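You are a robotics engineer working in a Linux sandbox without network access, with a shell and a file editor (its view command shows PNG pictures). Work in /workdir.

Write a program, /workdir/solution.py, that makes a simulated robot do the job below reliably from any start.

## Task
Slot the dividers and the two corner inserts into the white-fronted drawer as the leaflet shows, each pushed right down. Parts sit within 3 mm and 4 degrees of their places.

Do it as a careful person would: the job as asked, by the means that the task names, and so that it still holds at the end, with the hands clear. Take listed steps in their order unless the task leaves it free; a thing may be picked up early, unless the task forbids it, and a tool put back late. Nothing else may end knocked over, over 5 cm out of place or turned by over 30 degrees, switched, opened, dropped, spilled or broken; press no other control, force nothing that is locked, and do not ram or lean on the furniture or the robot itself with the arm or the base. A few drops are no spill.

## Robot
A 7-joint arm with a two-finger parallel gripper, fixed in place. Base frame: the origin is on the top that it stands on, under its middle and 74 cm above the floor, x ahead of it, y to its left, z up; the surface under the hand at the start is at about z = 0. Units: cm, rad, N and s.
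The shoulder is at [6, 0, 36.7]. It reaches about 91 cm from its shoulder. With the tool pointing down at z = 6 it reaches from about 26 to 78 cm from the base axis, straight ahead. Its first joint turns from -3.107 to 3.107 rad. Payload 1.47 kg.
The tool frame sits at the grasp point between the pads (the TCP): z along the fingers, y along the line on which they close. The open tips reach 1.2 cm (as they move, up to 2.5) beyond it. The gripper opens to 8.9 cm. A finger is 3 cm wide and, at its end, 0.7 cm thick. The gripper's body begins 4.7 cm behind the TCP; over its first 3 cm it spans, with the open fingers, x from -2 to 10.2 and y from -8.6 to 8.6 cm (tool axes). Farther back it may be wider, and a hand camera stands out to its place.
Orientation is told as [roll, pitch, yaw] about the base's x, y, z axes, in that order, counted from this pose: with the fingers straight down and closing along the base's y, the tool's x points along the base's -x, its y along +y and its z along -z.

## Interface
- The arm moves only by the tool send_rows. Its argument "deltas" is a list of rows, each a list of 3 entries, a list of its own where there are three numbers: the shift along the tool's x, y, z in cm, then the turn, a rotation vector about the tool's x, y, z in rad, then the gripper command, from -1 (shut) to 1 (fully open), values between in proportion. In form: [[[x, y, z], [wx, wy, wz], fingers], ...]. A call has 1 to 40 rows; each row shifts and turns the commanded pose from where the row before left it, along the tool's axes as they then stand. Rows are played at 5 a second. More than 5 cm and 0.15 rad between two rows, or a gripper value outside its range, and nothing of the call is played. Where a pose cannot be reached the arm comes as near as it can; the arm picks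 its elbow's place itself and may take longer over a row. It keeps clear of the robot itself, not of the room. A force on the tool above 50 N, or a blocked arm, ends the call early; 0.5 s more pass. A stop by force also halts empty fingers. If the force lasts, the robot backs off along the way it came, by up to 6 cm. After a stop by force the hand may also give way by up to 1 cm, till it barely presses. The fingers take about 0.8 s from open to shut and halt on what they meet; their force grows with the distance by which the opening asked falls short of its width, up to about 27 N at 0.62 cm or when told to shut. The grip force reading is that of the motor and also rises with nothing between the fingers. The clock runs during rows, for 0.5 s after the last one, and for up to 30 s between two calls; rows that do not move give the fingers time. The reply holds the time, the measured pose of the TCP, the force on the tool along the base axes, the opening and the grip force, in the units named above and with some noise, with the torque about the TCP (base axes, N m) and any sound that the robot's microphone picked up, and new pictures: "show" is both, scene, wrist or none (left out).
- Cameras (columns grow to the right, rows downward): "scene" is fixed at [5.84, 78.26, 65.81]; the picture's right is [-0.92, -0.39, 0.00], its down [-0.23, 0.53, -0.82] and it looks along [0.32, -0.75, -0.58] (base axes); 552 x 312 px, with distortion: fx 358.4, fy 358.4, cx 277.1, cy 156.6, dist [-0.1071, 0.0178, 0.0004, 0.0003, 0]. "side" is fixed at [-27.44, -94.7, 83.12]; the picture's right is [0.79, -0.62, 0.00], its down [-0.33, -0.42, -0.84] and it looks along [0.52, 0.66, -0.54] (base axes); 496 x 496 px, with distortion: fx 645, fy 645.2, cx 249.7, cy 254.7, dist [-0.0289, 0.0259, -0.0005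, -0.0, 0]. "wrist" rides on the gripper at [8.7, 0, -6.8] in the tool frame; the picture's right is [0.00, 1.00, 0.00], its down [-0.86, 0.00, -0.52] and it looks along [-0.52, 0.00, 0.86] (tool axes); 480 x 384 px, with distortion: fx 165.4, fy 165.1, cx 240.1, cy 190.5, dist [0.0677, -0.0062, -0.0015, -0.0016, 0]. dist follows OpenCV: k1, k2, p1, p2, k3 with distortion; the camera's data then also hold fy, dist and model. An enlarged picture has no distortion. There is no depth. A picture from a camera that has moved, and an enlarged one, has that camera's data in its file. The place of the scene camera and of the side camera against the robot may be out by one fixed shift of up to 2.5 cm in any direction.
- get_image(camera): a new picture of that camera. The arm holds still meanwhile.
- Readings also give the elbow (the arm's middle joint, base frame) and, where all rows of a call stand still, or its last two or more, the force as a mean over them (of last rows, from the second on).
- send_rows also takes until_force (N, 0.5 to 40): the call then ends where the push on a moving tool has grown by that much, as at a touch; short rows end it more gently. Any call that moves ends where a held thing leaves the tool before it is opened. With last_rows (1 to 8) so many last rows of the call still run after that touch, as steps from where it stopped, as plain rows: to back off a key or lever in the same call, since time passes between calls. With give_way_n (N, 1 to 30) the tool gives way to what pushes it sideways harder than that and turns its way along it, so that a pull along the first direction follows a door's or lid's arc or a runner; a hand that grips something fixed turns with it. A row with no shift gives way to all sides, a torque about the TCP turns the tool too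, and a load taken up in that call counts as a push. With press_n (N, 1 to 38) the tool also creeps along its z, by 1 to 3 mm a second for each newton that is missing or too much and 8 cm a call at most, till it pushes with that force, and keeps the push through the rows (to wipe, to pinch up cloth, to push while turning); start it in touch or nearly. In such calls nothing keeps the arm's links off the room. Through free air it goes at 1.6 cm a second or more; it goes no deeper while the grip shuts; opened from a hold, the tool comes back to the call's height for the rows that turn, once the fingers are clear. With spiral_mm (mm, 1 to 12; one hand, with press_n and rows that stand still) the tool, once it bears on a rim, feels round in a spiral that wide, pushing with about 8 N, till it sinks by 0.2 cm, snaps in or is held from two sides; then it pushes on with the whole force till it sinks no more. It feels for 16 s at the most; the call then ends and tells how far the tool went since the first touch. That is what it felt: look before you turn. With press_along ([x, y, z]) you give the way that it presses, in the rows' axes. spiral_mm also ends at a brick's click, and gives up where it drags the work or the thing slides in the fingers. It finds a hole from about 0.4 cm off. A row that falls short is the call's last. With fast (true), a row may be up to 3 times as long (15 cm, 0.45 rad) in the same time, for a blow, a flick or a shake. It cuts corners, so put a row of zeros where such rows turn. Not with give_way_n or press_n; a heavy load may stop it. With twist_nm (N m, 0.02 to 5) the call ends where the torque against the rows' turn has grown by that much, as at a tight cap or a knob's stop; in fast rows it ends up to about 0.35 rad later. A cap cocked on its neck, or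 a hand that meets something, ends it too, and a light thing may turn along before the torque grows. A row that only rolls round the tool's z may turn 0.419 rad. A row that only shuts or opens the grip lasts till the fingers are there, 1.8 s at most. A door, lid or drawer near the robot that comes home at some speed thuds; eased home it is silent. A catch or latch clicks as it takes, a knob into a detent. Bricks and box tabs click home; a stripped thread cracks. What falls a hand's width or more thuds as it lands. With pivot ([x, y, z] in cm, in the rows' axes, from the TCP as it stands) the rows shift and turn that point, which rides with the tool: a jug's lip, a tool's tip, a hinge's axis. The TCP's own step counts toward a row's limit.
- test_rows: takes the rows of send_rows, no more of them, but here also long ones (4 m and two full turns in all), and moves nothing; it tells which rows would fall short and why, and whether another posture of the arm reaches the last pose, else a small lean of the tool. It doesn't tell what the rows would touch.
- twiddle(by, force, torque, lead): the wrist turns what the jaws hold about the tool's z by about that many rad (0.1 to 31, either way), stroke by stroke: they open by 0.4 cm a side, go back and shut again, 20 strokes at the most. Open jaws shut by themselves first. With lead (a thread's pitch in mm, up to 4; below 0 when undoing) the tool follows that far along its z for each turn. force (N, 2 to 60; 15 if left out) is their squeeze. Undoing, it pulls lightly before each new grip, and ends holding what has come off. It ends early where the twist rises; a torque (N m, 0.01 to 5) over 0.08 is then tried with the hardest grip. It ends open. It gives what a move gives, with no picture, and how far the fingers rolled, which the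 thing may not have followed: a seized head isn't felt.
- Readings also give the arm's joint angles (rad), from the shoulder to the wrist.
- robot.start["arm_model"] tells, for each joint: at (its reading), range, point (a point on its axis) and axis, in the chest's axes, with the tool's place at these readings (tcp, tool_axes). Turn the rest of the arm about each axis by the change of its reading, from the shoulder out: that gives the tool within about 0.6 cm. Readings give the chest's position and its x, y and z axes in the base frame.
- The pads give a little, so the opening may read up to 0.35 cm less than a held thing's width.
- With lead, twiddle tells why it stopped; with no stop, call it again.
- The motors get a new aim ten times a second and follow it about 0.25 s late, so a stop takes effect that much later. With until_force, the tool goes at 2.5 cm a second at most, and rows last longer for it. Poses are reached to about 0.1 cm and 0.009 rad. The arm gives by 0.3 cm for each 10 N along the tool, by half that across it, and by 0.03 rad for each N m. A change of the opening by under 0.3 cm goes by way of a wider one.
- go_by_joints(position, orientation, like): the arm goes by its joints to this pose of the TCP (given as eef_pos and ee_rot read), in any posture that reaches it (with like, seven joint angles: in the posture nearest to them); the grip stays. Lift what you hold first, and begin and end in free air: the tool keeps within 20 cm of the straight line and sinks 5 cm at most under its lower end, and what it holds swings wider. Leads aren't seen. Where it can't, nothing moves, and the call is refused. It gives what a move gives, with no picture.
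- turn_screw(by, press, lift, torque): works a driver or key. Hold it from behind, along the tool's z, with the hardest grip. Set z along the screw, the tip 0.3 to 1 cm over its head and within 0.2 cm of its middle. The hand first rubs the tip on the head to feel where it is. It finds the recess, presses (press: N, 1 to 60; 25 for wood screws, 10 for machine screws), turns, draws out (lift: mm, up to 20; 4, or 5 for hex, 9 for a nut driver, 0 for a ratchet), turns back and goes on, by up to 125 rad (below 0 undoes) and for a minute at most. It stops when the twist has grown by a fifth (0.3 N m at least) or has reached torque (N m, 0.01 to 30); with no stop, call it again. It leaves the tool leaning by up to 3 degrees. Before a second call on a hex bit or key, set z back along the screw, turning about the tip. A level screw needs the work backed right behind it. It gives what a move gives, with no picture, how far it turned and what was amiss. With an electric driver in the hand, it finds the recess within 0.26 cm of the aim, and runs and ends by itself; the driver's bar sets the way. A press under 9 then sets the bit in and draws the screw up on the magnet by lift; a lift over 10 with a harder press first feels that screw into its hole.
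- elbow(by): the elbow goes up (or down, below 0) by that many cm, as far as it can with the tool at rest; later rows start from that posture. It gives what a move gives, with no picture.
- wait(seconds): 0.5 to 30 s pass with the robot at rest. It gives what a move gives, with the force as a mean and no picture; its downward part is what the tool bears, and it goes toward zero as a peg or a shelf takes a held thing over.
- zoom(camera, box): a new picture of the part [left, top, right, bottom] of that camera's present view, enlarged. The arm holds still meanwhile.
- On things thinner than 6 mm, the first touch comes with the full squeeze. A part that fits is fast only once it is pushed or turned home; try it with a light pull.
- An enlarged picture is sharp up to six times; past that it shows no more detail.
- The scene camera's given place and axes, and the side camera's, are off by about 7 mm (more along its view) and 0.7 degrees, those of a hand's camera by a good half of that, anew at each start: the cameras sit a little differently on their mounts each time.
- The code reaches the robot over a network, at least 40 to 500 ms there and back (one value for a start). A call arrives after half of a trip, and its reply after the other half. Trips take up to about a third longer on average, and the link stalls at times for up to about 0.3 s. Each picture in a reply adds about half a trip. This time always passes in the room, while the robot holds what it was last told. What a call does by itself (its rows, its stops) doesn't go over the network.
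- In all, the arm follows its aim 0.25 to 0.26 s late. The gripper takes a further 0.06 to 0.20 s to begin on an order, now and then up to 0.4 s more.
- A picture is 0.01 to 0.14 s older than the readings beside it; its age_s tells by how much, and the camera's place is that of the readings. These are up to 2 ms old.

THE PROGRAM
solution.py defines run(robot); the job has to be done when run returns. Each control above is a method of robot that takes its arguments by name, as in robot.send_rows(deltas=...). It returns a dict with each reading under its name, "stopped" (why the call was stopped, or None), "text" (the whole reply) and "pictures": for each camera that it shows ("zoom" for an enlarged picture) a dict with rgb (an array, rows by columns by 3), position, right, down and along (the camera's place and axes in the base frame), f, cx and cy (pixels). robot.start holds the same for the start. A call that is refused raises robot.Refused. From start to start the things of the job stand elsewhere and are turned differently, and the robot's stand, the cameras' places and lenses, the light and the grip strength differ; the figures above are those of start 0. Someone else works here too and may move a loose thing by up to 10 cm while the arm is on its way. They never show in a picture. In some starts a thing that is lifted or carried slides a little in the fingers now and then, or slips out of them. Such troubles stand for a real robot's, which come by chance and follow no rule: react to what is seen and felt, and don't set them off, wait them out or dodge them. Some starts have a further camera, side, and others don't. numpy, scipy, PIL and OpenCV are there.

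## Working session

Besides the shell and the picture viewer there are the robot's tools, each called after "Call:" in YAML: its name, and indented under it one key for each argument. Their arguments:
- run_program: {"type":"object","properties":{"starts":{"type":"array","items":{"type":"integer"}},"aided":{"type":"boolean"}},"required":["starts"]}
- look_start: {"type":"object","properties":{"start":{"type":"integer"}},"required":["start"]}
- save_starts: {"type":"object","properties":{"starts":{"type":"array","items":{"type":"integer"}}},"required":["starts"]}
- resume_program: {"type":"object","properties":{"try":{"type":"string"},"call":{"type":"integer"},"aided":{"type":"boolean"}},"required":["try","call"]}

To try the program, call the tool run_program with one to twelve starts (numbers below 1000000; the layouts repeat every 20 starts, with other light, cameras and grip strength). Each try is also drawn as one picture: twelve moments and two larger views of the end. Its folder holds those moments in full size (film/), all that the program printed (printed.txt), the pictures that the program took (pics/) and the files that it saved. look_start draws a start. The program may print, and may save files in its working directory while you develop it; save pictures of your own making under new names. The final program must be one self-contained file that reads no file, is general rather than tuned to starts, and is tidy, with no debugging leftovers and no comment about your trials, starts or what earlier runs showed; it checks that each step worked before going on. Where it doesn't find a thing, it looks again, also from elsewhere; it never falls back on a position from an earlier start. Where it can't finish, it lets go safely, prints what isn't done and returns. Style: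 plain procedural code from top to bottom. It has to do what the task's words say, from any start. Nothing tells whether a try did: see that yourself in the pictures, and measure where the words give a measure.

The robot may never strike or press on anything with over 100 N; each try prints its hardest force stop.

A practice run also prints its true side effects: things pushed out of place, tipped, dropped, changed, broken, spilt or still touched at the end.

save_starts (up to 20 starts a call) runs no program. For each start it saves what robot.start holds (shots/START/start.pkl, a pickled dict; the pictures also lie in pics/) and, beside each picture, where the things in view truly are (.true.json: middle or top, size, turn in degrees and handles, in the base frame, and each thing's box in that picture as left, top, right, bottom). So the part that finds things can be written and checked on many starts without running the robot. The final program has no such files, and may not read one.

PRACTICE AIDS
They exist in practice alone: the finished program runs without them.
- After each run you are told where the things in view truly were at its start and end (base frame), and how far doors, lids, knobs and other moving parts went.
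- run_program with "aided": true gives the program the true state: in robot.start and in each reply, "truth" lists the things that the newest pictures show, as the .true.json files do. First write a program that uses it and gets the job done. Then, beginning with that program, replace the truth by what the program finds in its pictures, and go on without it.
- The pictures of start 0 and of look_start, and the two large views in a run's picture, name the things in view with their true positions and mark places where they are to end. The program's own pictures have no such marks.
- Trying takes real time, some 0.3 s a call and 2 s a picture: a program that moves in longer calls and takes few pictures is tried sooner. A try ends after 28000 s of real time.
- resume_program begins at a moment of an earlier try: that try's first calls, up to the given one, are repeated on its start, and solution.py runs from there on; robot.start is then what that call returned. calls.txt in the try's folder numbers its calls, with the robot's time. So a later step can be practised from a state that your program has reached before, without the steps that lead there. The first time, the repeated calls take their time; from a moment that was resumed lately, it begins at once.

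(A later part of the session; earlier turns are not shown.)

```bash
cd /workdir && cat src/c_find.py src/d_arm.py
```

```text
# ---------------------------------------------------------------- searching

def edge_maps(view):
    """How much of an edge there is near each pixel, for eight directions of its normal."""
    if "edges" not in view:
        image = cv2.GaussianBlur(view["image"], (0, 0), 0.7)
        image = image / 8, 20 + image.mean(2, keepdims=True)
        gx, gy = (cv2.Sobel(image[0], cv2.CV_32F, 1 - k, k) / image[1] for k in (0, 1))
        size = np.array([np.sqrt(((np.cos(a) * gx + np.sin(a) * gy) ** 2).mean(2)) for a in np.arange(8) * PI / 8],
                        np.float32)
        size = np.maximum(size - 1.3 * np.roll(size, 4, 0), 0)
        view["edges"] = np.array([cv2.GaussianBlur(s * s / (s * s + 0.02 ** 2), (0, 0), 1.0) for s in size])
    return view["edges"]


def pixel_index(view, pixels, depth):
    """Rows and columns of the pixels, and whether they are in the picture."""
    height, width = view["image"].shape[:2]
    columns, rows = np.rint(np.clip(pixels[..., 0], -1, width)), np.rint(np.clip(pixels[..., 1], -1, height))
    inside = (columns >= 0) & (columns < width) & (rows >= 0) & (rows < height) & (depth > 1)
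    return (rows * inside).astype(int), (columns * inside).astype(int), inside


def edge_evidence(view, points, ahead):
    """Edge strength at points, for edges that run toward the points ahead."""
    pixels, depth = project(view, points)
    along = project(view, ahead)[0] - pixels
    direction = np.rint(np.arctan2(along[..., 0], -along[..., 1]) * 8 / PI).astype(int) % 8
    rows, columns, inside = pixel_index(view, pixels, depth)
    return edge_maps(view)[direction, rows, columns] * inside


def best_apart(poses, values, count):
    """The numbers of the best poses, leaving out those that are much like a better one."""
    order = np.argsort(-values)[:20 * count]
    cells = np.rint(np.concatenate([poses[order, :3, 3] / 1.5, 3 * poses[order, :3, 0], 2 * poses[order, :3, 1]], 1))
    return order[np.sort(np.unique(cells, axis=0, return_index=True)[1])[:count]]


def climb(score, poses, slack, counts, rng):
    """Improve poses by random steps that shrink, keeping fewer of them each round. The best comes first."""
    values = score(poses)
    for n, count in enumerate(counts):
        best = best_apart(poses, values, count)
        poses, values = poses[best], values[best]
        copies = max(4, 600 // len(poses))
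        steps = rng.normal(size=(len(poses) * copies, 6)) * slack * 0.8 ** n
        steps *= rng.random(steps.shape) < 0.6
        tries = np.repeat(poses, copies, 0) @ pose(steps[:, :3], steps[:, 3:])
        results = score(tries).reshape(-1, copies)
        better = results.max(1) > values
        winners = np.arange(len(poses)) * copies + results.argmax(1)
        poses[better], values[better] = tries[winners[better]], results.max(1)[better]
    return poses[np.argsort(-values)]


def search_drawer(view, rng):
    """The best pose for the drawer in one picture from above, and the share of its edges found."""
    shape = SHAPES["drawer"]
    points = shape["points"][::7]
    ahead = points + 0.1 * shape["along"][::7]

    def score(poses):
        return np.concatenate([edge_evidence(view, carry(some, points), carry(some, ahead)).mean(1)
                               for some in np.array_split(poses, 1 + len(poses) // 4000)])

    x, y = view["tool"][:2, 3]
    x, y, yaw = (grid.ravel() for grid in np.meshgrid(x + np.arange(-12, 12, 0.7), y + np.arange(-30, 30, 0.7),
                                                      np.arange(-0.6, 0.61, 0.05)))
    poses = pose(np.stack([x, y, np.full_like(x, BOARD_TOP)], 1), np.outer(yaw, Z))
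    best = climb(score, poses, [0.4, 0.4, 0.4, 0, 0, 0.02], [300, 200, 100, 50, 20, 10], rng)[0]
    return fit_pose([view], shape, best, [1, 1, 1, 0.02, 0.02, 0.05], [], [4, 3, 2])


def log_colours(view):
    """The logarithm of the colour at every second pixel, and the depth of the hand there."""
    image = cv2.resize(view["image"], None, fx=0.5, fy=0.5, interpolation=cv2.INTER_AREA)
    return np.log(image + 16), depth_map(view, view["tool"], hand_boxes(view["opening"]), -0.15)


def maple_colour(view, drawer):
    image, hand = log_colours(view)
    return np.median(image[depth_map(view, drawer, SHAPES["drawer"]["boxes"][1:]) < hand], 0)


def colour_odds(view, maple):
    """For each colour, how much every second pixel speaks for it (up to 1) or against it (down to -1.5)."""
    if "odds" not in view:
        image, view["hand"] = log_colours(view)
        image -= maple
        tone = np.stack([image.mean(2), image[..., 0] - image[..., 1], image[..., 1] - image[..., 2]], -1)
        likely = {name: (1 + (((tone - mean) / spread) ** 2).sum(2) / 8) ** -5.5 / np.prod(spread)
                  for name, (mean, spread) in COLOURS.items()}
        total = sum(likely.values())
        view["odds"] = {name: np.clip(0.5 * np.log(p / (total - p + 1e-9) + 1e-9) + 0.3, -1.5, 1)
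                        for name, p in likely.items()}
    return view["odds"]


def backdrop(view, colour, maple, known):
    """What a view tells about a part of this colour beyond the known bodies: colour evidence, and their depth."""
    odds = colour_odds(view, maple)[colour].copy()
    depth = view["hand"]
    cache = view.setdefault("depths", {})
    for T, shape in known:
        key = T.tobytes()
        if key not in cache:
            cache[key] = depth_map(view, T, shape["boxes"], -0.1)
        if shape["colour"] == colour:
            odds[np.isfinite(cache[key])] = np.minimum(odds[np.isfinite(cache[key])], 0)
        depth = np.minimum(depth, cache[key])
    return odds, depth


def colour_evidence(view, odds, known_depth, points):
    """Colour evidence at points (0 where they are hidden), and whether they are in sight."""
    pixels, depth = project(view, points)
    rows, columns, inside = pixel_index(view, pixels, depth)
    seen = inside & (depth < known_depth[rows // 2, columns // 2] + 0.4)
    return odds[rows // 2, columns // 2] * seen, seen


def part_score(views, backdrops, shape, poses, stride):
    """How well the colours and edges in the views bear out each of the poses of a part (about 1 at best)."""
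    points = shape["points"][::stride]
    body, ahead = carry(poses, shape["body"]), carry(poses, points + 0.1 * shape["along"][::stride])
    points = carry(poses, points)
    colours = edges = 0
    for view, (odds, depth) in zip(views, backdrops):
        colours += np.array(colour_evidence(view, odds, depth, body))
        seen = colour_evidence(view, odds, depth, points)[1] & shows(view, shape, poses, stride)
        edges += np.array([(edge_evidence(view, points, ahead) - 0.25) * seen, seen])
    sunk = np.maximum(-0.1 - points[..., 2].min(1), 0)
    return 0.6 * (colours[0] / (colours[1] + 1)).mean(1) + 2 * (edges[0] / (edges[1] + 1)).mean(1) - 0.5 * sunk


def search_part(job, views, shape, known, upright):
    """The few poses of a part that the views bear out best, with known things (pose, shape) set aside."""
    rng = job["rng"]
    backdrops = [backdrop(view, shape["colour"], job["maple"], known) for view in views]
    corner, cell = job["board"][:3, 3] - [22, 47, BOARD_TOP], 0.7
    grid = corner + cell * (np.stack(np.indices((76, 133, 22)), -1) + 0.5)
    votes, sights = sum(np.array(colour_evidence(view, *back, grid)) for view, back in zip(views, backdrops))
    votes /= sights + 1
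    votes[clearance(grid, solids(known), 0.2) < 0.1] = -1

    count = 40000
    weights = np.maximum(votes.ravel(), 0.001) ** 2
    spots = grid.reshape(-1, 3)[rng.choice(votes.size, count, p=weights / weights.sum())]
    poses = pose(spots, np.outer(rng.uniform(-PI, PI, count), Z))
    if upright:
        poses[:, 2, 3] = job["board"][2, 3] + shape["half"][2]
    else:
        quarters = np.array([0 * X, X, -X, 2 * X, Y, -Y])[rng.integers(6, size=count)] * PI / 2
        poses = poses @ pose(turn=rng.normal(size=(count, 3)) * [0.5, 0.15, 0] * rng.random((count, 1))) @ pose(turn=quarters)
    cells = np.clip((carry(poses, shape["body"]) - corner) // cell, 0, np.array(votes.shape) - 1).astype(int)
    poses = poses[best_apart(poses, votes[cells[..., 0], cells[..., 1], cells[..., 2]].sum(1), 1000)]

    turn = 0.7 / shape["half"][0]
    slack = [0.7, 0.4, 0, 0, 0, turn] if upright else [0.7, 0.6, 0.6, 0.2, turn, turn]
    counts = [200, 100, 50, 25, 12, 6] if upright else [300, 200, 150, 100, 50, 25, 12, 6]
    return climb(lambda some: part_score(views, backdrops, shape, some, 5), poses, slack, counts, rng)


# ---------------------------------------------------------------- the arm's posture

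def arm_model(start):
    """The arm's geometry, with joint ranges that keep it off its stops, off itself and high over the table."""
    model = start["arm_model"]
    low, high = np.array(model["range"]).T + [[0.3], [-0.3]]
    low[1:5], high[1:5] = (-1.2, -2.2, 0.5, -2.2), (1.2, 2.2, 2.85, 2.2)
    return dict(axis=unit(np.array(model["axis"])), point=np.array(model["point"]), at=np.array(model["at"]),
                tool=frame(model["tcp"], model["tool_axes"]), low=low, high=high,
                chest=frame(start["chest position"], start["chest axes"]))


def arm_state(arm, angles):
    """The tool's poses and Jacobians (in m and rad) for a stack of joint angles."""
    T, joints = np.tile(arm["chest"], (len(angles), 1, 1)), []
    for axis, point, turns in zip(arm["axis"], arm["point"], (angles - arm["at"]).T):
        joints.append((T[:, :3, :3] @ axis, carry(T, [point])[:, 0]))
        T = T @ pose(point, np.outer(turns, axis)) @ pose(-point)
    T = T @ arm["tool"]
    return T, np.stack([np.hstack([np.cross(axis, T[:, :3, 3] - point) / 100, axis]) for axis, point in joints], -1)


def track(arm, angles, goal, rounds=3):
    """The joint angles that the arm comes to on its way to a goal, and by how much they miss it."""
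    for _ in range(rounds):
        T, J = arm_state(arm, angles)
        turn = Rotation.from_matrix(goal[:3, :3] @ np.swapaxes(T[:, :3, :3], 1, 2)).as_rotvec()
        miss = np.hstack([(goal[:3, 3] - T[:, :3, 3]) / 100, turn])
        across = np.swapaxes(J, 1, 2)
        step = (across @ np.linalg.solve(J @ across + 1e-4 * np.eye(6), miss[..., None]))[..., 0]
        angles = angles + step / np.maximum(np.abs(step).max(1, keepdims=True) / 0.3, 1)
    return angles, np.linalg.norm(miss, axis=1)


def strain(arm, angles):
    """How far postures pass the joints' ranges, or lean the upper arm toward the pole on the left."""
    beyond = np.maximum(arm["low"] - angles, angles - arm["high"]).max(-1)
    lean = np.sin(angles[..., 1]) * (np.sin(angles[..., 0]) - 0.3 * np.cos(angles[..., 0]))
    return np.maximum(np.maximum(beyond, 1.5 * (lean - 0.42)), 0)


def postures(arm, goal, rng, count):
    """Joint angles that put the tool at the goal, with the elbow leaning more or less to either side."""
    bearing = np.arctan2(goal[1, 3], goal[0, 3] - arm["point"][0, 0])
    arm_roll, wrist_roll = rng.uniform(-2.1, 2.1, (2, count))
    seeds = [bearing, 0, 0, 2.6, 0, 0.4, 0] + rng.normal(size=(count, 7)) * [0.3, 0.3, 0, 0.2, 0, 0.6, 0]
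    seeds[:, 0] -= arm_roll
    seeds[:, 1], seeds[:, 2], seeds[:, 4] = -0.3 * arm_roll * wrist_roll, arm_roll, wrist_roll
    seeds[:, 6] = (bearing - yaw_of(goal) - 0.7 * wrist_roll + PI) % (2 * PI) - PI
    angles, miss = track(arm, seeds, goal, 14)
    return angles[(miss < 0.002) & (strain(arm, angles) < 0.15)]


def effort(arm, angles, path):
    """How hard a path is from each of the postures: joints that race, come near their stops or fall short."""
    worst = np.zeros((3, len(angles)))
    for goal in path:
        before = angles
        angles, miss = track(arm, angles, goal)
        worst = np.maximum(worst, [np.abs(angles - before).max(1), 2 * strain(arm, angles), 30 * miss])
    return worst.sum(0)


def hazard(job, starts, ends):
    """The cost of straight ways of the joints: their length, the hand's straying from free air, refused postures."""
    angles = np.linspace(*np.broadcast_arrays(starts, ends), 12)
    corners = [[0, -5.2, 2], [0, 5.2, 2], [0, -8.6, -5], [0, 8.6, -5], [11.8, 0, -6.2], [11.8, 0, -10.5]]
    x, y, z = carry(arm_state(job["arm"], angles.reshape(-1, 7))[0], corners).T
    stray = np.max([ALOFT - 3.5 - z, x - 47 - 0.45 * np.minimum(z, 25), 17 - x, z - 55,
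                    np.minimum(np.abs(y - job["board"][1, 3]) - 49, 20 - z)], 0)
    stray = np.maximum(stray, 0).max(0).reshape(angles.shape[:-1]).mean(0)
    shunned = sum(np.exp(-((angles[1:] - posture) ** 2).sum(-1) / 0.1).max(0) for posture in job["shunned"])
    return 0.5 * stray + shunned + 0.015 * np.abs(ends - starts).max(-1)


def plan_route(job, goal, plans):
    """Plan a way of the joints to the goal, to arrive in a posture that suits one of the plans.

    A plan is a list of goals to go through from there. Gives the postures on
    the way, that plan and its cost.
    """
    arm, rng, now = job["arm"], job["rng"], np.array(job["reply"]["joint angles"])
    lasts = postures(arm, goal, rng, 150)
    if not len(lasts):
        return [], plans[0], np.inf
    efforts = np.array([effort(arm, lasts, path_through(goal, plan, 2.0)) for plan in plans])
    best = np.argsort(efforts.min(0) + 0.01 * np.abs(lasts - now).max(1))[:25]
    lasts, efforts = lasts[best], efforts[:, best]
    y = (job["aim"][1, 3] + goal[1, 3]) / 2
    hubs = np.vstack([now] + [postures(arm, hand_pose([38, y, z], yaw), rng, 12)
                              for z in (24, 34) for yaw in (-1.2, 0, 1.2)])
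    costs = hazard(job, now, hubs)[:, None] + hazard(job, hubs[:, None], lasts) + efforts.min(0)
    hub, last = np.unravel_index(costs.argmin(), costs.shape)
    route = [posture for a, b in ((now, hubs[hub]), (hubs[hub], lasts[last]))
             for posture in np.linspace(a, b, 1 + int(np.ceil(np.abs(b - a).max() / 1.0)))[1:]]
    return route, plans[efforts[:, last].argmin()], costs.min()


# ---------------------------------------------------------------- moving

def go_by_joints(job, goal, like):
    """Go to the goal in about that posture. Tells whether the arm got there."""
    orientation = Rotation.from_matrix((goal @ pose(turn=PI * Y))[:3, :3]).as_euler("xyz")
    try:
        job["reply"] = job["robot"].go_by_joints(position=goal[:3, 3].tolist(), orientation=orientation.tolist(),
                                                 like=np.asarray(like, float).tolist())
    except job["robot"].Refused as why:
        note("     ! refused", goal[:3, 3], np.array(like), np.array(job["reply"]["joint angles"]), why)
        return False
    job["aim"] = tool_of(job["reply"]) if job["reply"]["stopped"] else goal
    return not job["reply"]["stopped"]


def between(start, goal, share):
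    return pose(share * (goal - start)[:3, 3]) @ start @ pose(turn=share * turn_of(inv(start) @ goal))


def path_through(start, goals, step):
    """Poses in straight lines from start through the goals, a row apart."""
    path = [start]
    for goal in goals:
        start = path[-1]
        gap = inv(start) @ goal
        n = int(np.ceil(max(np.linalg.norm(gap[:3, 3]) / step, np.linalg.norm(turn_of(gap)) / 0.12, 0.5)))
        path += [between(start, goal, k / n) for k in range(1, n + 1)]
    return path


def ways(start, goal):
    """Lists of goals that lead from start to the goal. Where the hand has far to turn, it may turn either way."""
    if abs(turn_of(goal @ inv(start))[2]) < 1.7:
        return [[goal]]
    middle = between(start, goal, 0.5)
    return [[middle, goal], [turned(middle, PI * Z), goal]]


def move(job, goals, step=3.5, rest=2, **options):
    """Move the tool through the goals. Tells whether it got to the last without a stop.

    job["aim"] follows the robot's commanded pose, from which the next rows count.
    """
    path = path_through(job["aim"], goals, step)
    path += path[-1:] * rest
    for first in range(0, len(path) - 1, 40):
        piece = path[first:first + 41]
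        steps = [inv(a) @ b for a, b in zip(piece, piece[1:])]
        rows = [[step[:3, 3].tolist(), turn_of(step).tolist(), job["grip"]] for step in steps]
        reply = job["reply"] = job["robot"].send_rows(deltas=rows, **options)
        tool = tool_of(reply)
        if "row's line" in (reply["stopped"] or ""):
            passed = np.array(path_through(piece[0], piece[1:], 0.05))
            job["aim"] = passed[np.argmin(np.linalg.norm(passed[:, :3, 3] - tool[:3, 3], axis=1))]
            return False
        if reply["stopped"] or any(key.startswith("out of reach") for key in reply):
            job["aim"] = tool
            return False
        job["aim"] = piece[-1]
    return True


def set_grip(job, opening):
    """Open the fingers to a width, or with 0 shut them. Gives the width that they come to."""
    job["grip"] = grip_for(opening)
    move(job, [job["aim"]], rest=3)
    return job["reply"]["opening"]


def grip_for(opening):
    return float(np.clip(opening / 4.43 - 1, -1, 1))


def feel(job, goal, force, step=0.4):
    """Move to the goal, but stop at a touch. Tells whether the way was free."""
    return move(job, [goal], step, rest=1, until_force=force)


def creep(job, goal, force):
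    """Come slowly to the goal through free air, and take out what the readings show to be amiss."""
    for _ in range(3):
        if not feel(job, goal, force, 0.3):
            return False
        miss = inv(goal) @ tool_of(job["reply"])
        shift, turn = miss[:3, 3] * 0.4, turn_of(miss) * (np.abs(turn_of(miss)) > 0.0055)
        job["aim"] = goal @ pose(shift, turn)
        if np.linalg.norm(miss[:2, 3]) < 0.12 and not turn.any():
            break
    return True


def height_over(job, T):
    """How far the tool is above the pose T."""
    return job["reply"]["eef_pos"][2] - T[2, 3]


def aloft(T):
    return raised(T, max(ALOFT - T[2, 3], 0))


def rise(job):
    if job["aim"][2, 3] < ALOFT - 0.1:
        move(job, [aloft(job["aim"])], rest=0)


def travel(job, goal, opening, plans=([],)):
    """Take the empty hand to a goal aloft, in a posture that suits one of the plans for later. Gives that plan."""
    rise(job)
    for _ in range(5):
        route, plan, cost = plan_route(job, goal, plans)
        for posture in route:
            if not go_by_joints(job, goal if posture is route[-1] else arm_state(job["arm"], posture[None])[0][0], posture):
                job["shunned"].append(posture)
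                break
        else:
            break
    job["grip"] = grip_for(opening)
    move(job, [goal], rest=3)
    return plan


def picture(job):
    return make_view(job["robot"].get_image(camera="wrist")["pictures"]["wrist"], job["reply"], job["mount"])


def closeup(job, view, spot, radius):
    """An enlarged picture of what the hand camera's present view shows around a spot."""
    pixel, depth = project(view, spot)
    size = np.array(view["image"].shape[1::-1])
    half = np.clip(view["f"][0] * radius / depth / size[1], 0.1, 0.4) * size
    corner = np.clip(pixel - half, 0, size - 1 - 2 * half)
    reply = job["robot"].zoom(camera="wrist", box=[int(edge) for edge in (*corner, *(corner + 2 * half))])
    return make_view(reply["pictures"]["zoom"], job["reply"], job["mount"])


def look(job, goal):
    travel(job, goal, OPEN)
    return picture(job)
```

```bash
cd /workdir && cat src/e_world.py src/f_plan.py
```

```text
# ---------------------------------------------------------------- what is where

class Stuck(Exception):
    """The job can't go on."""


SURVEY = [  # places, yaws, pitches and rolls of the hand in the drawer's frame
    ([-2, -40, 19], 0, 0.3, 0), ([5, -26, 18], 0, 0.45, 0), ([0, -10, 17], 0, 0.15, -0.4), ([3, 0, 18], -PI / 2, 0.5, 0),
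    ([3, 0, 18], PI / 2, 0.2, 0), ([0, 10, 17], 0, 0.15, 0.4), ([5, 26, 18], 0, 0.45, 0), ([-2, 40, 19], 0, 0.3, 0)]


def known(job, but=None):
    """The drawer and the parts whose places are known, as (pose, shape)."""
    return [(job["drawer"], SHAPES["drawer"])] + [
        (part["pose"], part["shape"]) for part in job["parts"] if part is not but and part["pose"] is not None]


def solids(things):
    return [(T, shape["boxes"]) for T, shape in things]


def block(T, shape):
    """A thing as a body to keep off, with a cup's hollow filled."""
    return T, np.array([box(-CUP / 2, CUP / 2)]) if shape["cup"] else shape["boxes"]


def racks(job):
    """The rails that the dividers stand between, as bodies."""
    rails = []
    for part in job["parts"]:
        if not part["shape"]["cup"] and part["home"] is not None:
            a, _, h = part["shape"]["half"]
            rails.append((part["home"], np.array([box([-0.8 * a, 0.4 * s, -h], [0.8 * a, 1.2 * s, 1 - h]) for s in (-1, 1)])))
    return rails


def obstacles(job, but):
    """All that the hand must keep off, other than one part, as bodies."""
    table = job["board"], np.array([box([-17.8, -44, -2], [16.2, 44, 0]), box([-60, -90, -20], [60, 90, -BOARD_TOP])])
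    tray = job["board"], np.array([box([-30, 45.8, -1], [30, 80, 5]), box([-30, 50, -1], [30, 80, 14])])
    leaflet = job["board"] @ pose([17.8, 0, -BOARD_TOP], 0.45 * Y), np.array([box([0, -22, 0], [8, 22, 30])])
    stand = np.eye(4), np.array([box([-20, -18, 0], [12, 18, 11]), box([-5, -8, 0], [13, 8, 45])])
    return [block(*thing) for thing in known(job, but)] + racks(job) + [table, tray, leaflet, stand]


def standing(job, shape, place, yaw):
    """The pose of a part that stands on the board at a place."""
    return pose([place[0], place[1], job["board"][2, 3] + shape["half"][2]], yaw * Z)


def seats_of(job, part):
    """The poses that a part may have in the drawer."""
    x, y, yaw = part["seat"]
    turns = [0] if part["kind"] in ("medium", "short") else [0, PI]
    return [job["drawer"] @ pose([x, y, FLOOR + part["shape"]["half"][2]], (yaw + turn) * Z) for turn in turns]


def move_drawer(job, T):
    """Note a new pose of the drawer, which takes the fitted parts along."""
    for part in job["parts"]:
        if part["fitted"]:
            part["pose"] = T @ inv(job["drawer"]) @ part["pose"]
    job["drawer"] = T


def overview(job, y):
    """Find the drawer in a picture from high above, looking from other places too if need be."""
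    for shift in (0, -14, 14, -28):
        view = look(job, hand_pose([38, y + shift, 32], 0, 0.3))
        T, share = search_drawer(view, job["rng"])
        note("overview", T[:3, 3], round(share, 2))
        if share > 0.3:
            return view, pose([T[0, 3], T[1, 3], job["board"][2, 3]], yaw_of(T) * Z)
    raise Stuck("the drawer can't be found")


def survey_views(job):
    return [look(job, job["board"] @ hand_pose(*stop)) for stop in SURVEY]


def survey(job):
    """Look the board over: find the drawer, correct the camera's mount by it, and find the parts."""
    go_by_joints(job, hand_pose([38, 0, 32], 0, 0.3), [0, -0.8, 0, 2.8, 0, 0.9, 0])
    view, job["board"] = overview(job, 0)
    views = [view] + survey_views(job)
    job["drawer"], share = fit_pose(views, SHAPES["drawer"], job["board"], [1, 1, 0.3, 0, 0, 0.05], [],
                                    [12, 8, 5, 3, 2, 1.5], [0.5, 0.5, 0.5, 0.01, 0.01, 0.01])
    if share < 0.5:
        raise Stuck("the drawer doesn't look as it should")
    job.update(board=job["drawer"], mount=inv(view["given"]) @ view["camera"], maple=maple_colour(view, job["drawer"]))
    note("drawer", job["drawer"][:3, 3], np.degrees(yaw_of(job["drawer"])), round(share, 2))
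    for part in job["parts"]:
        T, share = refine(job, views, part, search_part(job, views, part["shape"], known(job), True)[0], True)
        score = evidence(job, views, part, T)
        note("found", part["kind"], round(score, 2), round(share, 2), terr(job, part, T))
        if score > 0.3 and share > 0.45:
            part.update(pose=T, home=T, settled=True)


def refine(job, views, part, T, level):
    """Fit a part to the views from the pose T, if level as standing on the board. Also gives the share of edges found."""
    slack = [0.5, 0.5, 0, 0, 0, 0.05] if level else [0.5, 0.5, 0.5, 0.2, 0.08, 0.08]
    start = standing(job, part["shape"], T[:2, 3], yaw_of(T)) if level else T
    return fit_pose(views, part["shape"], start, slack, solids(known(job, part)) + racks(job), [6, 4, 3, 2])


def evidence(job, views, part, T):
    backdrops = [backdrop(view, part["shape"]["colour"], job["maple"], known(job, part)) for view in views]
    return part_score(views, backdrops, part["shape"], T[None], 1)[0]


def confirm(job, views, part):
    """Bring the pose of a standing part up to date. Tells whether the last of the views shows it there."""
    T, share = refine(job, views, part, part["pose"], True)
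    score = evidence(job, views[-1:], part, T)
    note("  confirm", len(views), round(score, 2), round(share, 2), terr(job, part, T))
    part["settled"] = share > 0.42 and score > (0.2 if part["shape"]["cup"] else -0.35)
    if part["settled"]:
        part["pose"] = T
    return part["settled"]


def lookouts(job, spot):
    """Poses of the hand for looking at a spot from four sides."""
    middle = job["board"][1, 3]
    side = 1 if spot[1] < middle else -1
    for x, y, yaw in ((-4, 9, 0), (-4, -9, 0), (-8, 3, -PI / 2), (8, -3, PI / 2)):
        y = np.clip(spot[1] + side * y, middle - 50, middle + 42)
        x = np.clip(spot[0] + x, max((30 if yaw else 35) - 0.3 * abs(y), 24), 46)
        yield hand_pose([x, y, ALOFT + 1.5], side * yaw, 0.3)


def identify(job, part, views, closeups):
    """The pose that suits a part best, whichever way it lies, with the share of its edges found and its score."""
    shape = part["shape"]

    def polish(T, level=False):
        T, share = refine(job, closeups, part, refine(job, views, part, T, level)[0], level)
        return T, share, evidence(job, views + closeups, part, T)

    def best(fits):
        return max(fits, key=lambda fit: fit[1] + fit[2])

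    fit = best(polish(T) for upright, count in ((True, 2), (False, 4))
               for T in search_part(job, views, shape, known(job, part), upright)[:count])
    turns = Rotation.create_group("O" if shape["cup"] else "D2").as_rotvec()
    fit = best([fit] + [polish(fit[0] @ pose(turn=turn)) for turn in turns])
    if tilt_of(fit[0]) < 0.2 and abs(fit[0][2, 3] - job["board"][2, 3] - shape["half"][2]) < 0.5:
        level = polish(fit[0], True)
        if level[1] > fit[1] - 0.06:
            return level
    return fit


def locate(job, part):
    """Find a part: where it stood, else around where it was last, else anywhere. Gives pictures of it."""
    spot = (job["aim"] if part["pose"] is None else part["pose"])[:3, 3]
    if part["settled"]:
        views = [look(job, next(lookouts(job, spot)))]
        if confirm(job, views, part):
            return views
    part["pose"] = None
    for attempt in range(5):
        if attempt in (2, 4):
            views = survey_views(job)
            poses = [search_part(job, views, part["shape"], known(job), upright)[0] for upright in (True, False)]
            spot = max(poses, key=lambda T: evidence(job, views, part, T))[:3, 3]
        spot = np.array([spot[0], spot[1], min(spot[2], RIM)])
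        views, closeups = [], []
        for tool in lookouts(job, spot):
            views.append(look(job, tool))
            closeups.append(closeup(job, views[-1], spot, min(part["shape"]["half"][0] + 4, 13)))
        T, share, score = identify(job, part, views, closeups)
        note("  search", attempt, round(score, 2), round(share, 2), terr(job, part, T), job["reply"]["time"], case=(job, part, T))
        if share > 0.45 and score > 0.2 and np.linalg.norm(T[:3, 3] - spot) < 4.5:
            part.update(pose=T, settled=tilt_of(T) < 0.001)
            return views
        spot = T[:3, 3]
    raise Stuck(f"the {part['kind']} part can't be found")


def check_drawer(job, view, held):
    """Bring the drawer's pose up to date by a picture from just above it. Tells whether the picture shows it."""
    bodies, slack = solids(known(job)[1:] + [held]), [0.5, 0.5, 0, 0, 0, 0.03]
    T, share = fit_pose([view], SHAPES["drawer"], job["drawer"], slack, bodies, [6, 3, 2, 1.5])
    if share < 0.4:
        T = search_drawer(view, job["rng"])[0]
        T = pose([T[0, 3], T[1, 3], job["board"][2, 3]], yaw_of(T) * Z)
        T, share = fit_pose([view], SHAPES["drawer"], T, slack, bodies[-1:], [6, 3, 2, 1.5])
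    note("  drawer", (T - job["drawer"])[:2, 3], np.degrees(yaw_of(T)).round(2), round(share, 2))
    if share > 0.4:
        move_drawer(job, T)
    return share > 0.4


# ---------------------------------------------------------------- planning
# A grasp holds "tool", the tool's pose in the part's frame as the fingers come round it, "held", the part's pose in
# the tool's frame once they have shut, and their "opening" and "width" before and after.

def room(tools, opening, bodies, stride=1):
    """The least gap between the hand and the bodies at each of the tool's poses."""
    return clearance(carry(np.array(tools), hand_points(opening)[::stride]), bodies).min(1)


def hand_fits(tools, opening, bodies, stride=1):
    """At which of the tool's poses the hand keeps off the bodies. Its tips may just touch what is under them."""
    return room(raised(np.array(tools), 0.2), opening, bodies, stride) > 0.17


def hover_over(tool):
    return aloft(backed(tool, 4.5))


def can_reach(tool, grasp, bodies):
    """Whether the hand has room to come to this pose of the tool, and to open and shut there."""
    way = path_through(tool, [backed(tool, 4.5), hover_over(tool)], 1.0)
    return hand_fits([tool], grasp["width"], bodies).all() and hand_fits(way, grasp["opening"], bodies).all()


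def usual_grasps(part):
    """Grasps by which a part can go straight into the drawer."""
    _, b, c = part["shape"]["half"]
    extra, depths = (1.8, (0.3, -0.9)) if part["shape"]["cup"] else (1.2, (0.7,))
    tools = [hand_pose([HANDLES.get(part["kind"], 0), 0, c - depth], yaw) for depth in depths for yaw in (0, PI)]
    return [dict(tool=tool, held=inv(tool), opening=2 * b + extra, width=2 * b) for tool in tools]


def other_grasps(job, shape, T, count=150):
    """Grasps from all sides of a part that lies as in the pose T. The surer ones cost less."""
    rng, grasps = job["rng"], []
    for side in pose(turn=Rotation.create_group("O").as_rotvec()):
        a, b, c = np.round(np.abs(side[:3, :3].T) @ shape["half"], 2)
        up = (T @ side)[2, :3]
        if 2 * b > OPEN - 1.5 or up[2] < -0.15 or abs(up[1]) > (1 if b < 1 else 0.8):
            continue
        for opening in np.minimum(2 * b + np.array([1.0, 1.8, 2.8]), OPEN):
            x = rng.uniform(-1, 1, count) * max(a - 1.0, 0.5)
            depth = np.exp(rng.uniform(np.log(0.45 if c < 1 else 1.2), np.log(3.0), count))
            pitch = np.arctan2(-up[0], abs(up[2]) + 0.1) * rng.choice([1, 1, 0.5, 0], count)
            pitch = np.clip(pitch + rng.normal(0, 0.45, count) * (rng.random(count) < 0.5), -0.85, 0.85)
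            roll = np.clip(-np.arcsin(up[1]) * rng.choice([1, 1, 0.5, 0], count), -0.5, 0.5)
            inner = np.minimum(depth / 2, c)
            places = np.stack([x, 0 * x, c - inner], 1)
            advance = pose(np.outer(depth - inner + b * np.abs(np.sin(roll)) - tip_reach(2 * b), Z))
            tools = side @ hand_pose(places, 0, pitch, roll) @ advance
            held = inv(tools if c < 1 else side @ hand_pose(places, 0, pitch, 0) @ advance)
            play, slant = room(tools, opening, [block(np.eye(4), shape)], 3), slant_of(T @ tools)
            costs = 0.7 * slant ** 2 + 0.8 * abs(roll) + 0.04 * abs(x) - 0.6 * np.log(np.minimum(depth, 2.2)) - 0.8 * play
            grasps += [dict(tool=tools[k], held=held[k], opening=opening, width=2 * b, cost=costs[k])
                       for k in np.flatnonzero((play > 0.25) & (slant < 1.2))]
    return grasps


def sift(grasps, T, bodies):
    """The grasps of a part at the pose T for which, at a first look, the hand has room."""
    for key in ("width", "opening"):
        sizes, tools = np.array([grasp[key] for grasp in grasps]), np.array([grasp["tool"] for grasp in grasps])
        keep = np.zeros(len(grasps), bool)
        for size in set(sizes):
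            keep[sizes == size] = hand_fits(T @ tools[sizes == size], size, bodies, 7)
        grasps = [grasp for grasp, fits in zip(grasps, keep) if fits]
    return grasps


def resting_places(job, part):
    """Lists of poses to set a part down in: first upright, then such that the next grasp can set it upright."""
    shape = part["shape"]
    spots = [carry(job["board"], [x, y, 0]) for x in (-2, 8, -10) for y in (-39, 39)]
    upright = [standing(job, shape, spot, yaw) for spot in spots for yaw in np.arange(4) * PI / 2]
    if shape["cup"]:
        lying = [raised(T, shape["half"][k] - shape["half"][2]) @ pose(turn=PI / 2 * axis)
                 for T in upright for k, axis in ((1, X), (0, Y))]
        return upright, [T for T in lying if T[:3, 2] @ unit(T[:3, 3]) < -0.5]
    if part["home"] is not None:
        upright = [part["home"], turned(part["home"], PI * Z)]
    on_wall = job["drawer"] @ pose([3.2, INNER_Y + 0.8, RIM + THICK / 2], -PI / 2 * X)
    return upright, [on_wall, on_wall @ pose(turn=PI * Z)]


def can_set_down(shape, grasp, end, bodies):
    tool = end @ inv(grasp["held"])
    return (slant_of(tool) < 1.0 and clearance(carry(raised(end, 0.2), shape["points"]), bodies).min() > 0.03
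            and can_reach(tool, grasp, bodies))


def carry_plans(shape, grasp, start, end):
    """Lists of the tool's poses that take a part from start up, turn it, and take it across and down to the end."""
    grip, reach = inv(grasp["held"]), shape["half"][0]
    spot = [np.clip(start[0, 3], 15 + reach, 55 - reach), start[1, 3], 0]
    first, second = (pose(spot - T[:3, 3]) @ T for T in (start, end))
    points = np.vstack([shape["points"], carry(grip, hand_points(grasp["width"]))])
    plans = []
    for way in ways(first, second):
        path = np.array(path_through(raised(start, -start[2, 3]), [first, *way, raised(end, -end[2, 3])], 3.0))
        height = max(CARRY_HEIGHT - carry(path, points)[..., 2].min(), start[2, 3] + 1.5)
        plans.append([start @ grip, *(raised(path, height) @ grip), end @ grip])
    return plans


def choose(job, part, T, pairs):
    """Of pairs of a grasp of a part at T and a pose to take it to, the first that is easy for the arm, with its plans."""
    options = []
    for grasp, end in islice(pairs, 10):
        plans = carry_plans(part["shape"], grasp, T, end)
        options.append(dict(grasp, end=end, plans=plans, cost=plan_route(job, hover_over(T @ grasp["tool"]), plans)[2]))
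        if options[-1]["cost"] < 0.5:
            break
    return min((option for option in options if option["cost"] < 2), key=lambda option: option["cost"], default=None)


def insertions(job, part):
    """Pairs of a grasp and a seat for a part that is about upright."""
    T, bodies = part["pose"], obstacles(job, part)
    for grasp in sorted(usual_grasps(part), key=lambda grasp: grasp["tool"][2, 3] + 0.1 * abs(yaw_of(T @ grasp["tool"]))):
        if tilt_of(T) < 0.45 and can_reach(T @ grasp["tool"], grasp, bodies):
            inward = (job["drawer"] - seats_of(job, part)[0])[:3, 3] if part["shape"]["cup"] else X + 0.1 * Y
            yield grasp, max(seats_of(job, part), key=lambda seat: (seat @ grasp["tool"])[:3, 0] @ inward)


def regrasps(job, part, T, grasps, ends):
    """Pairs of one of the grasps of a part at the pose T, and one of the ends that it can be set down in."""
    bodies = obstacles(job, part)
    slants = np.array([slant_of(ends @ inv(grasp["held"])).min() for grasp in grasps])
    grasps = [grasps[k] for k in np.argsort([grasp["cost"] for grasp in grasps] + 0.7 * slants ** 2) if slants[k] < 1.0]
    for grasp in sift(grasps, T, bodies)[:60]:
        if can_reach(T @ grasp["tool"], grasp, bodies):
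            near = sorted(ends, key=lambda end: np.linalg.norm((end - T)[:3, 3]) + 5 * abs(yaw_of(end @ inv(grasp["held"]))))
            yield from islice(((grasp, end) for end in near if can_set_down(part["shape"], grasp, end, bodies)), 1)


def plan_regrasp(job, part, T, grasps):
    """A way to move a part from the pose T to a place where it is better to grasp, if there is one."""
    for ends in resting_places(job, part):
        if option := choose(job, part, T, regrasps(job, part, T, grasps, np.array(ends))):
            return option
    return None


def pushes(job, shape, T, way, bodies, count=8000):
    """Poses of the shut hand just behind a part that is to slide along a way, the surer ones first."""
    rng, heading = job["rng"], pose(T[:3, 3], np.arctan2(way[1], way[0]) * Z)
    points = carry(inv(heading) @ T, shape["points"])
    rear = points[points[:, 0] < points[:, 0].min() + 2.5]
    quarters = rng.integers(4, size=count)
    tips = rng.uniform(rear.min(0) - [0, 1.6, 0.8], rear.max(0) + [0, 1.6, -0.3], (count, 3))
    tips[:, 0] = rear[:, 0].min() - np.where(quarters % 2, 0.75, 1.55) - rng.uniform(0.3, 1.0, count)
    pitch, roll = rng.normal(0, 0.25, (2, count)) * (rng.random((2, count)) < 0.4)
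    tools = backed(hand_pose(tips, quarters * PI / 2, pitch, roll), tip_reach(0))
    before, later = (clearance(carry(inv(pose(ahead * X) @ tools), rear), [(np.eye(4), hand_boxes(0))]).min(1)
                     for ahead in (0, 1.5))
    costs = 0.3 * abs(tips[:, 1]) + abs(pitch) + abs(roll) + 0.3 * tips[:, 2] + 2 * later
    tools = heading @ tools[[k for k in np.argsort(costs) if before[k] > 0.35 and later[k] < -0.3]]
    return tools[hand_fits(tools, 0, bodies, 3)]


def plan_shove(job, part):
    """Where to put the shut fingers, and how far to move them, to slide a part to where it can be grasped."""
    shape, T, bodies = part["shape"], part["pose"], obstacles(job, part)
    points, grasps = carry(T, shape["points"]), other_grasps(job, shape, T)
    angles = [yaw + k * PI / 2 for yaw in (yaw_of(job["drawer"]), yaw_of(T)) for k in range(4)]
    for distance in (2.5, 4, 5.5, 7, 8.5, 10, 11.5, 13, 14.5, 16, 17.5, 19):
        for angle in list(angles):
            way = np.array([np.cos(angle), np.sin(angle), 0])
            path = pose(np.outer(np.arange(0, distance + 0.1, 0.5), way))
            clashes = (clearance(carry(path, points), bodies) < -0.15).sum(1)
            x, y, _ = (inv(job["board"]) @ path[-1] @ T)[:3, 3]
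            if clashes.max() > clashes[0] + 4 or abs(x + 0.8) > 16.5 or abs(y) > 42:
                angles.remove(angle)
            elif plan_regrasp(job, part, path[-1] @ T, grasps):
                shift = (distance + 0.7) * way
                for tool in pushes(job, shape, T, way, bodies)[:30]:
                    stroke = path_through(hover_over(tool), [backed(tool, 4.5), tool, pose(shift) @ tool], 1.0)
                    if hand_fits(stroke, 0, bodies).all() and plan_route(job, stroke[0], [stroke])[2] < 2:
                        return tool, shift
                angles.remove(angle)
    raise Stuck(f"the {part['kind']} part lies where the fingers can't get at it")
```

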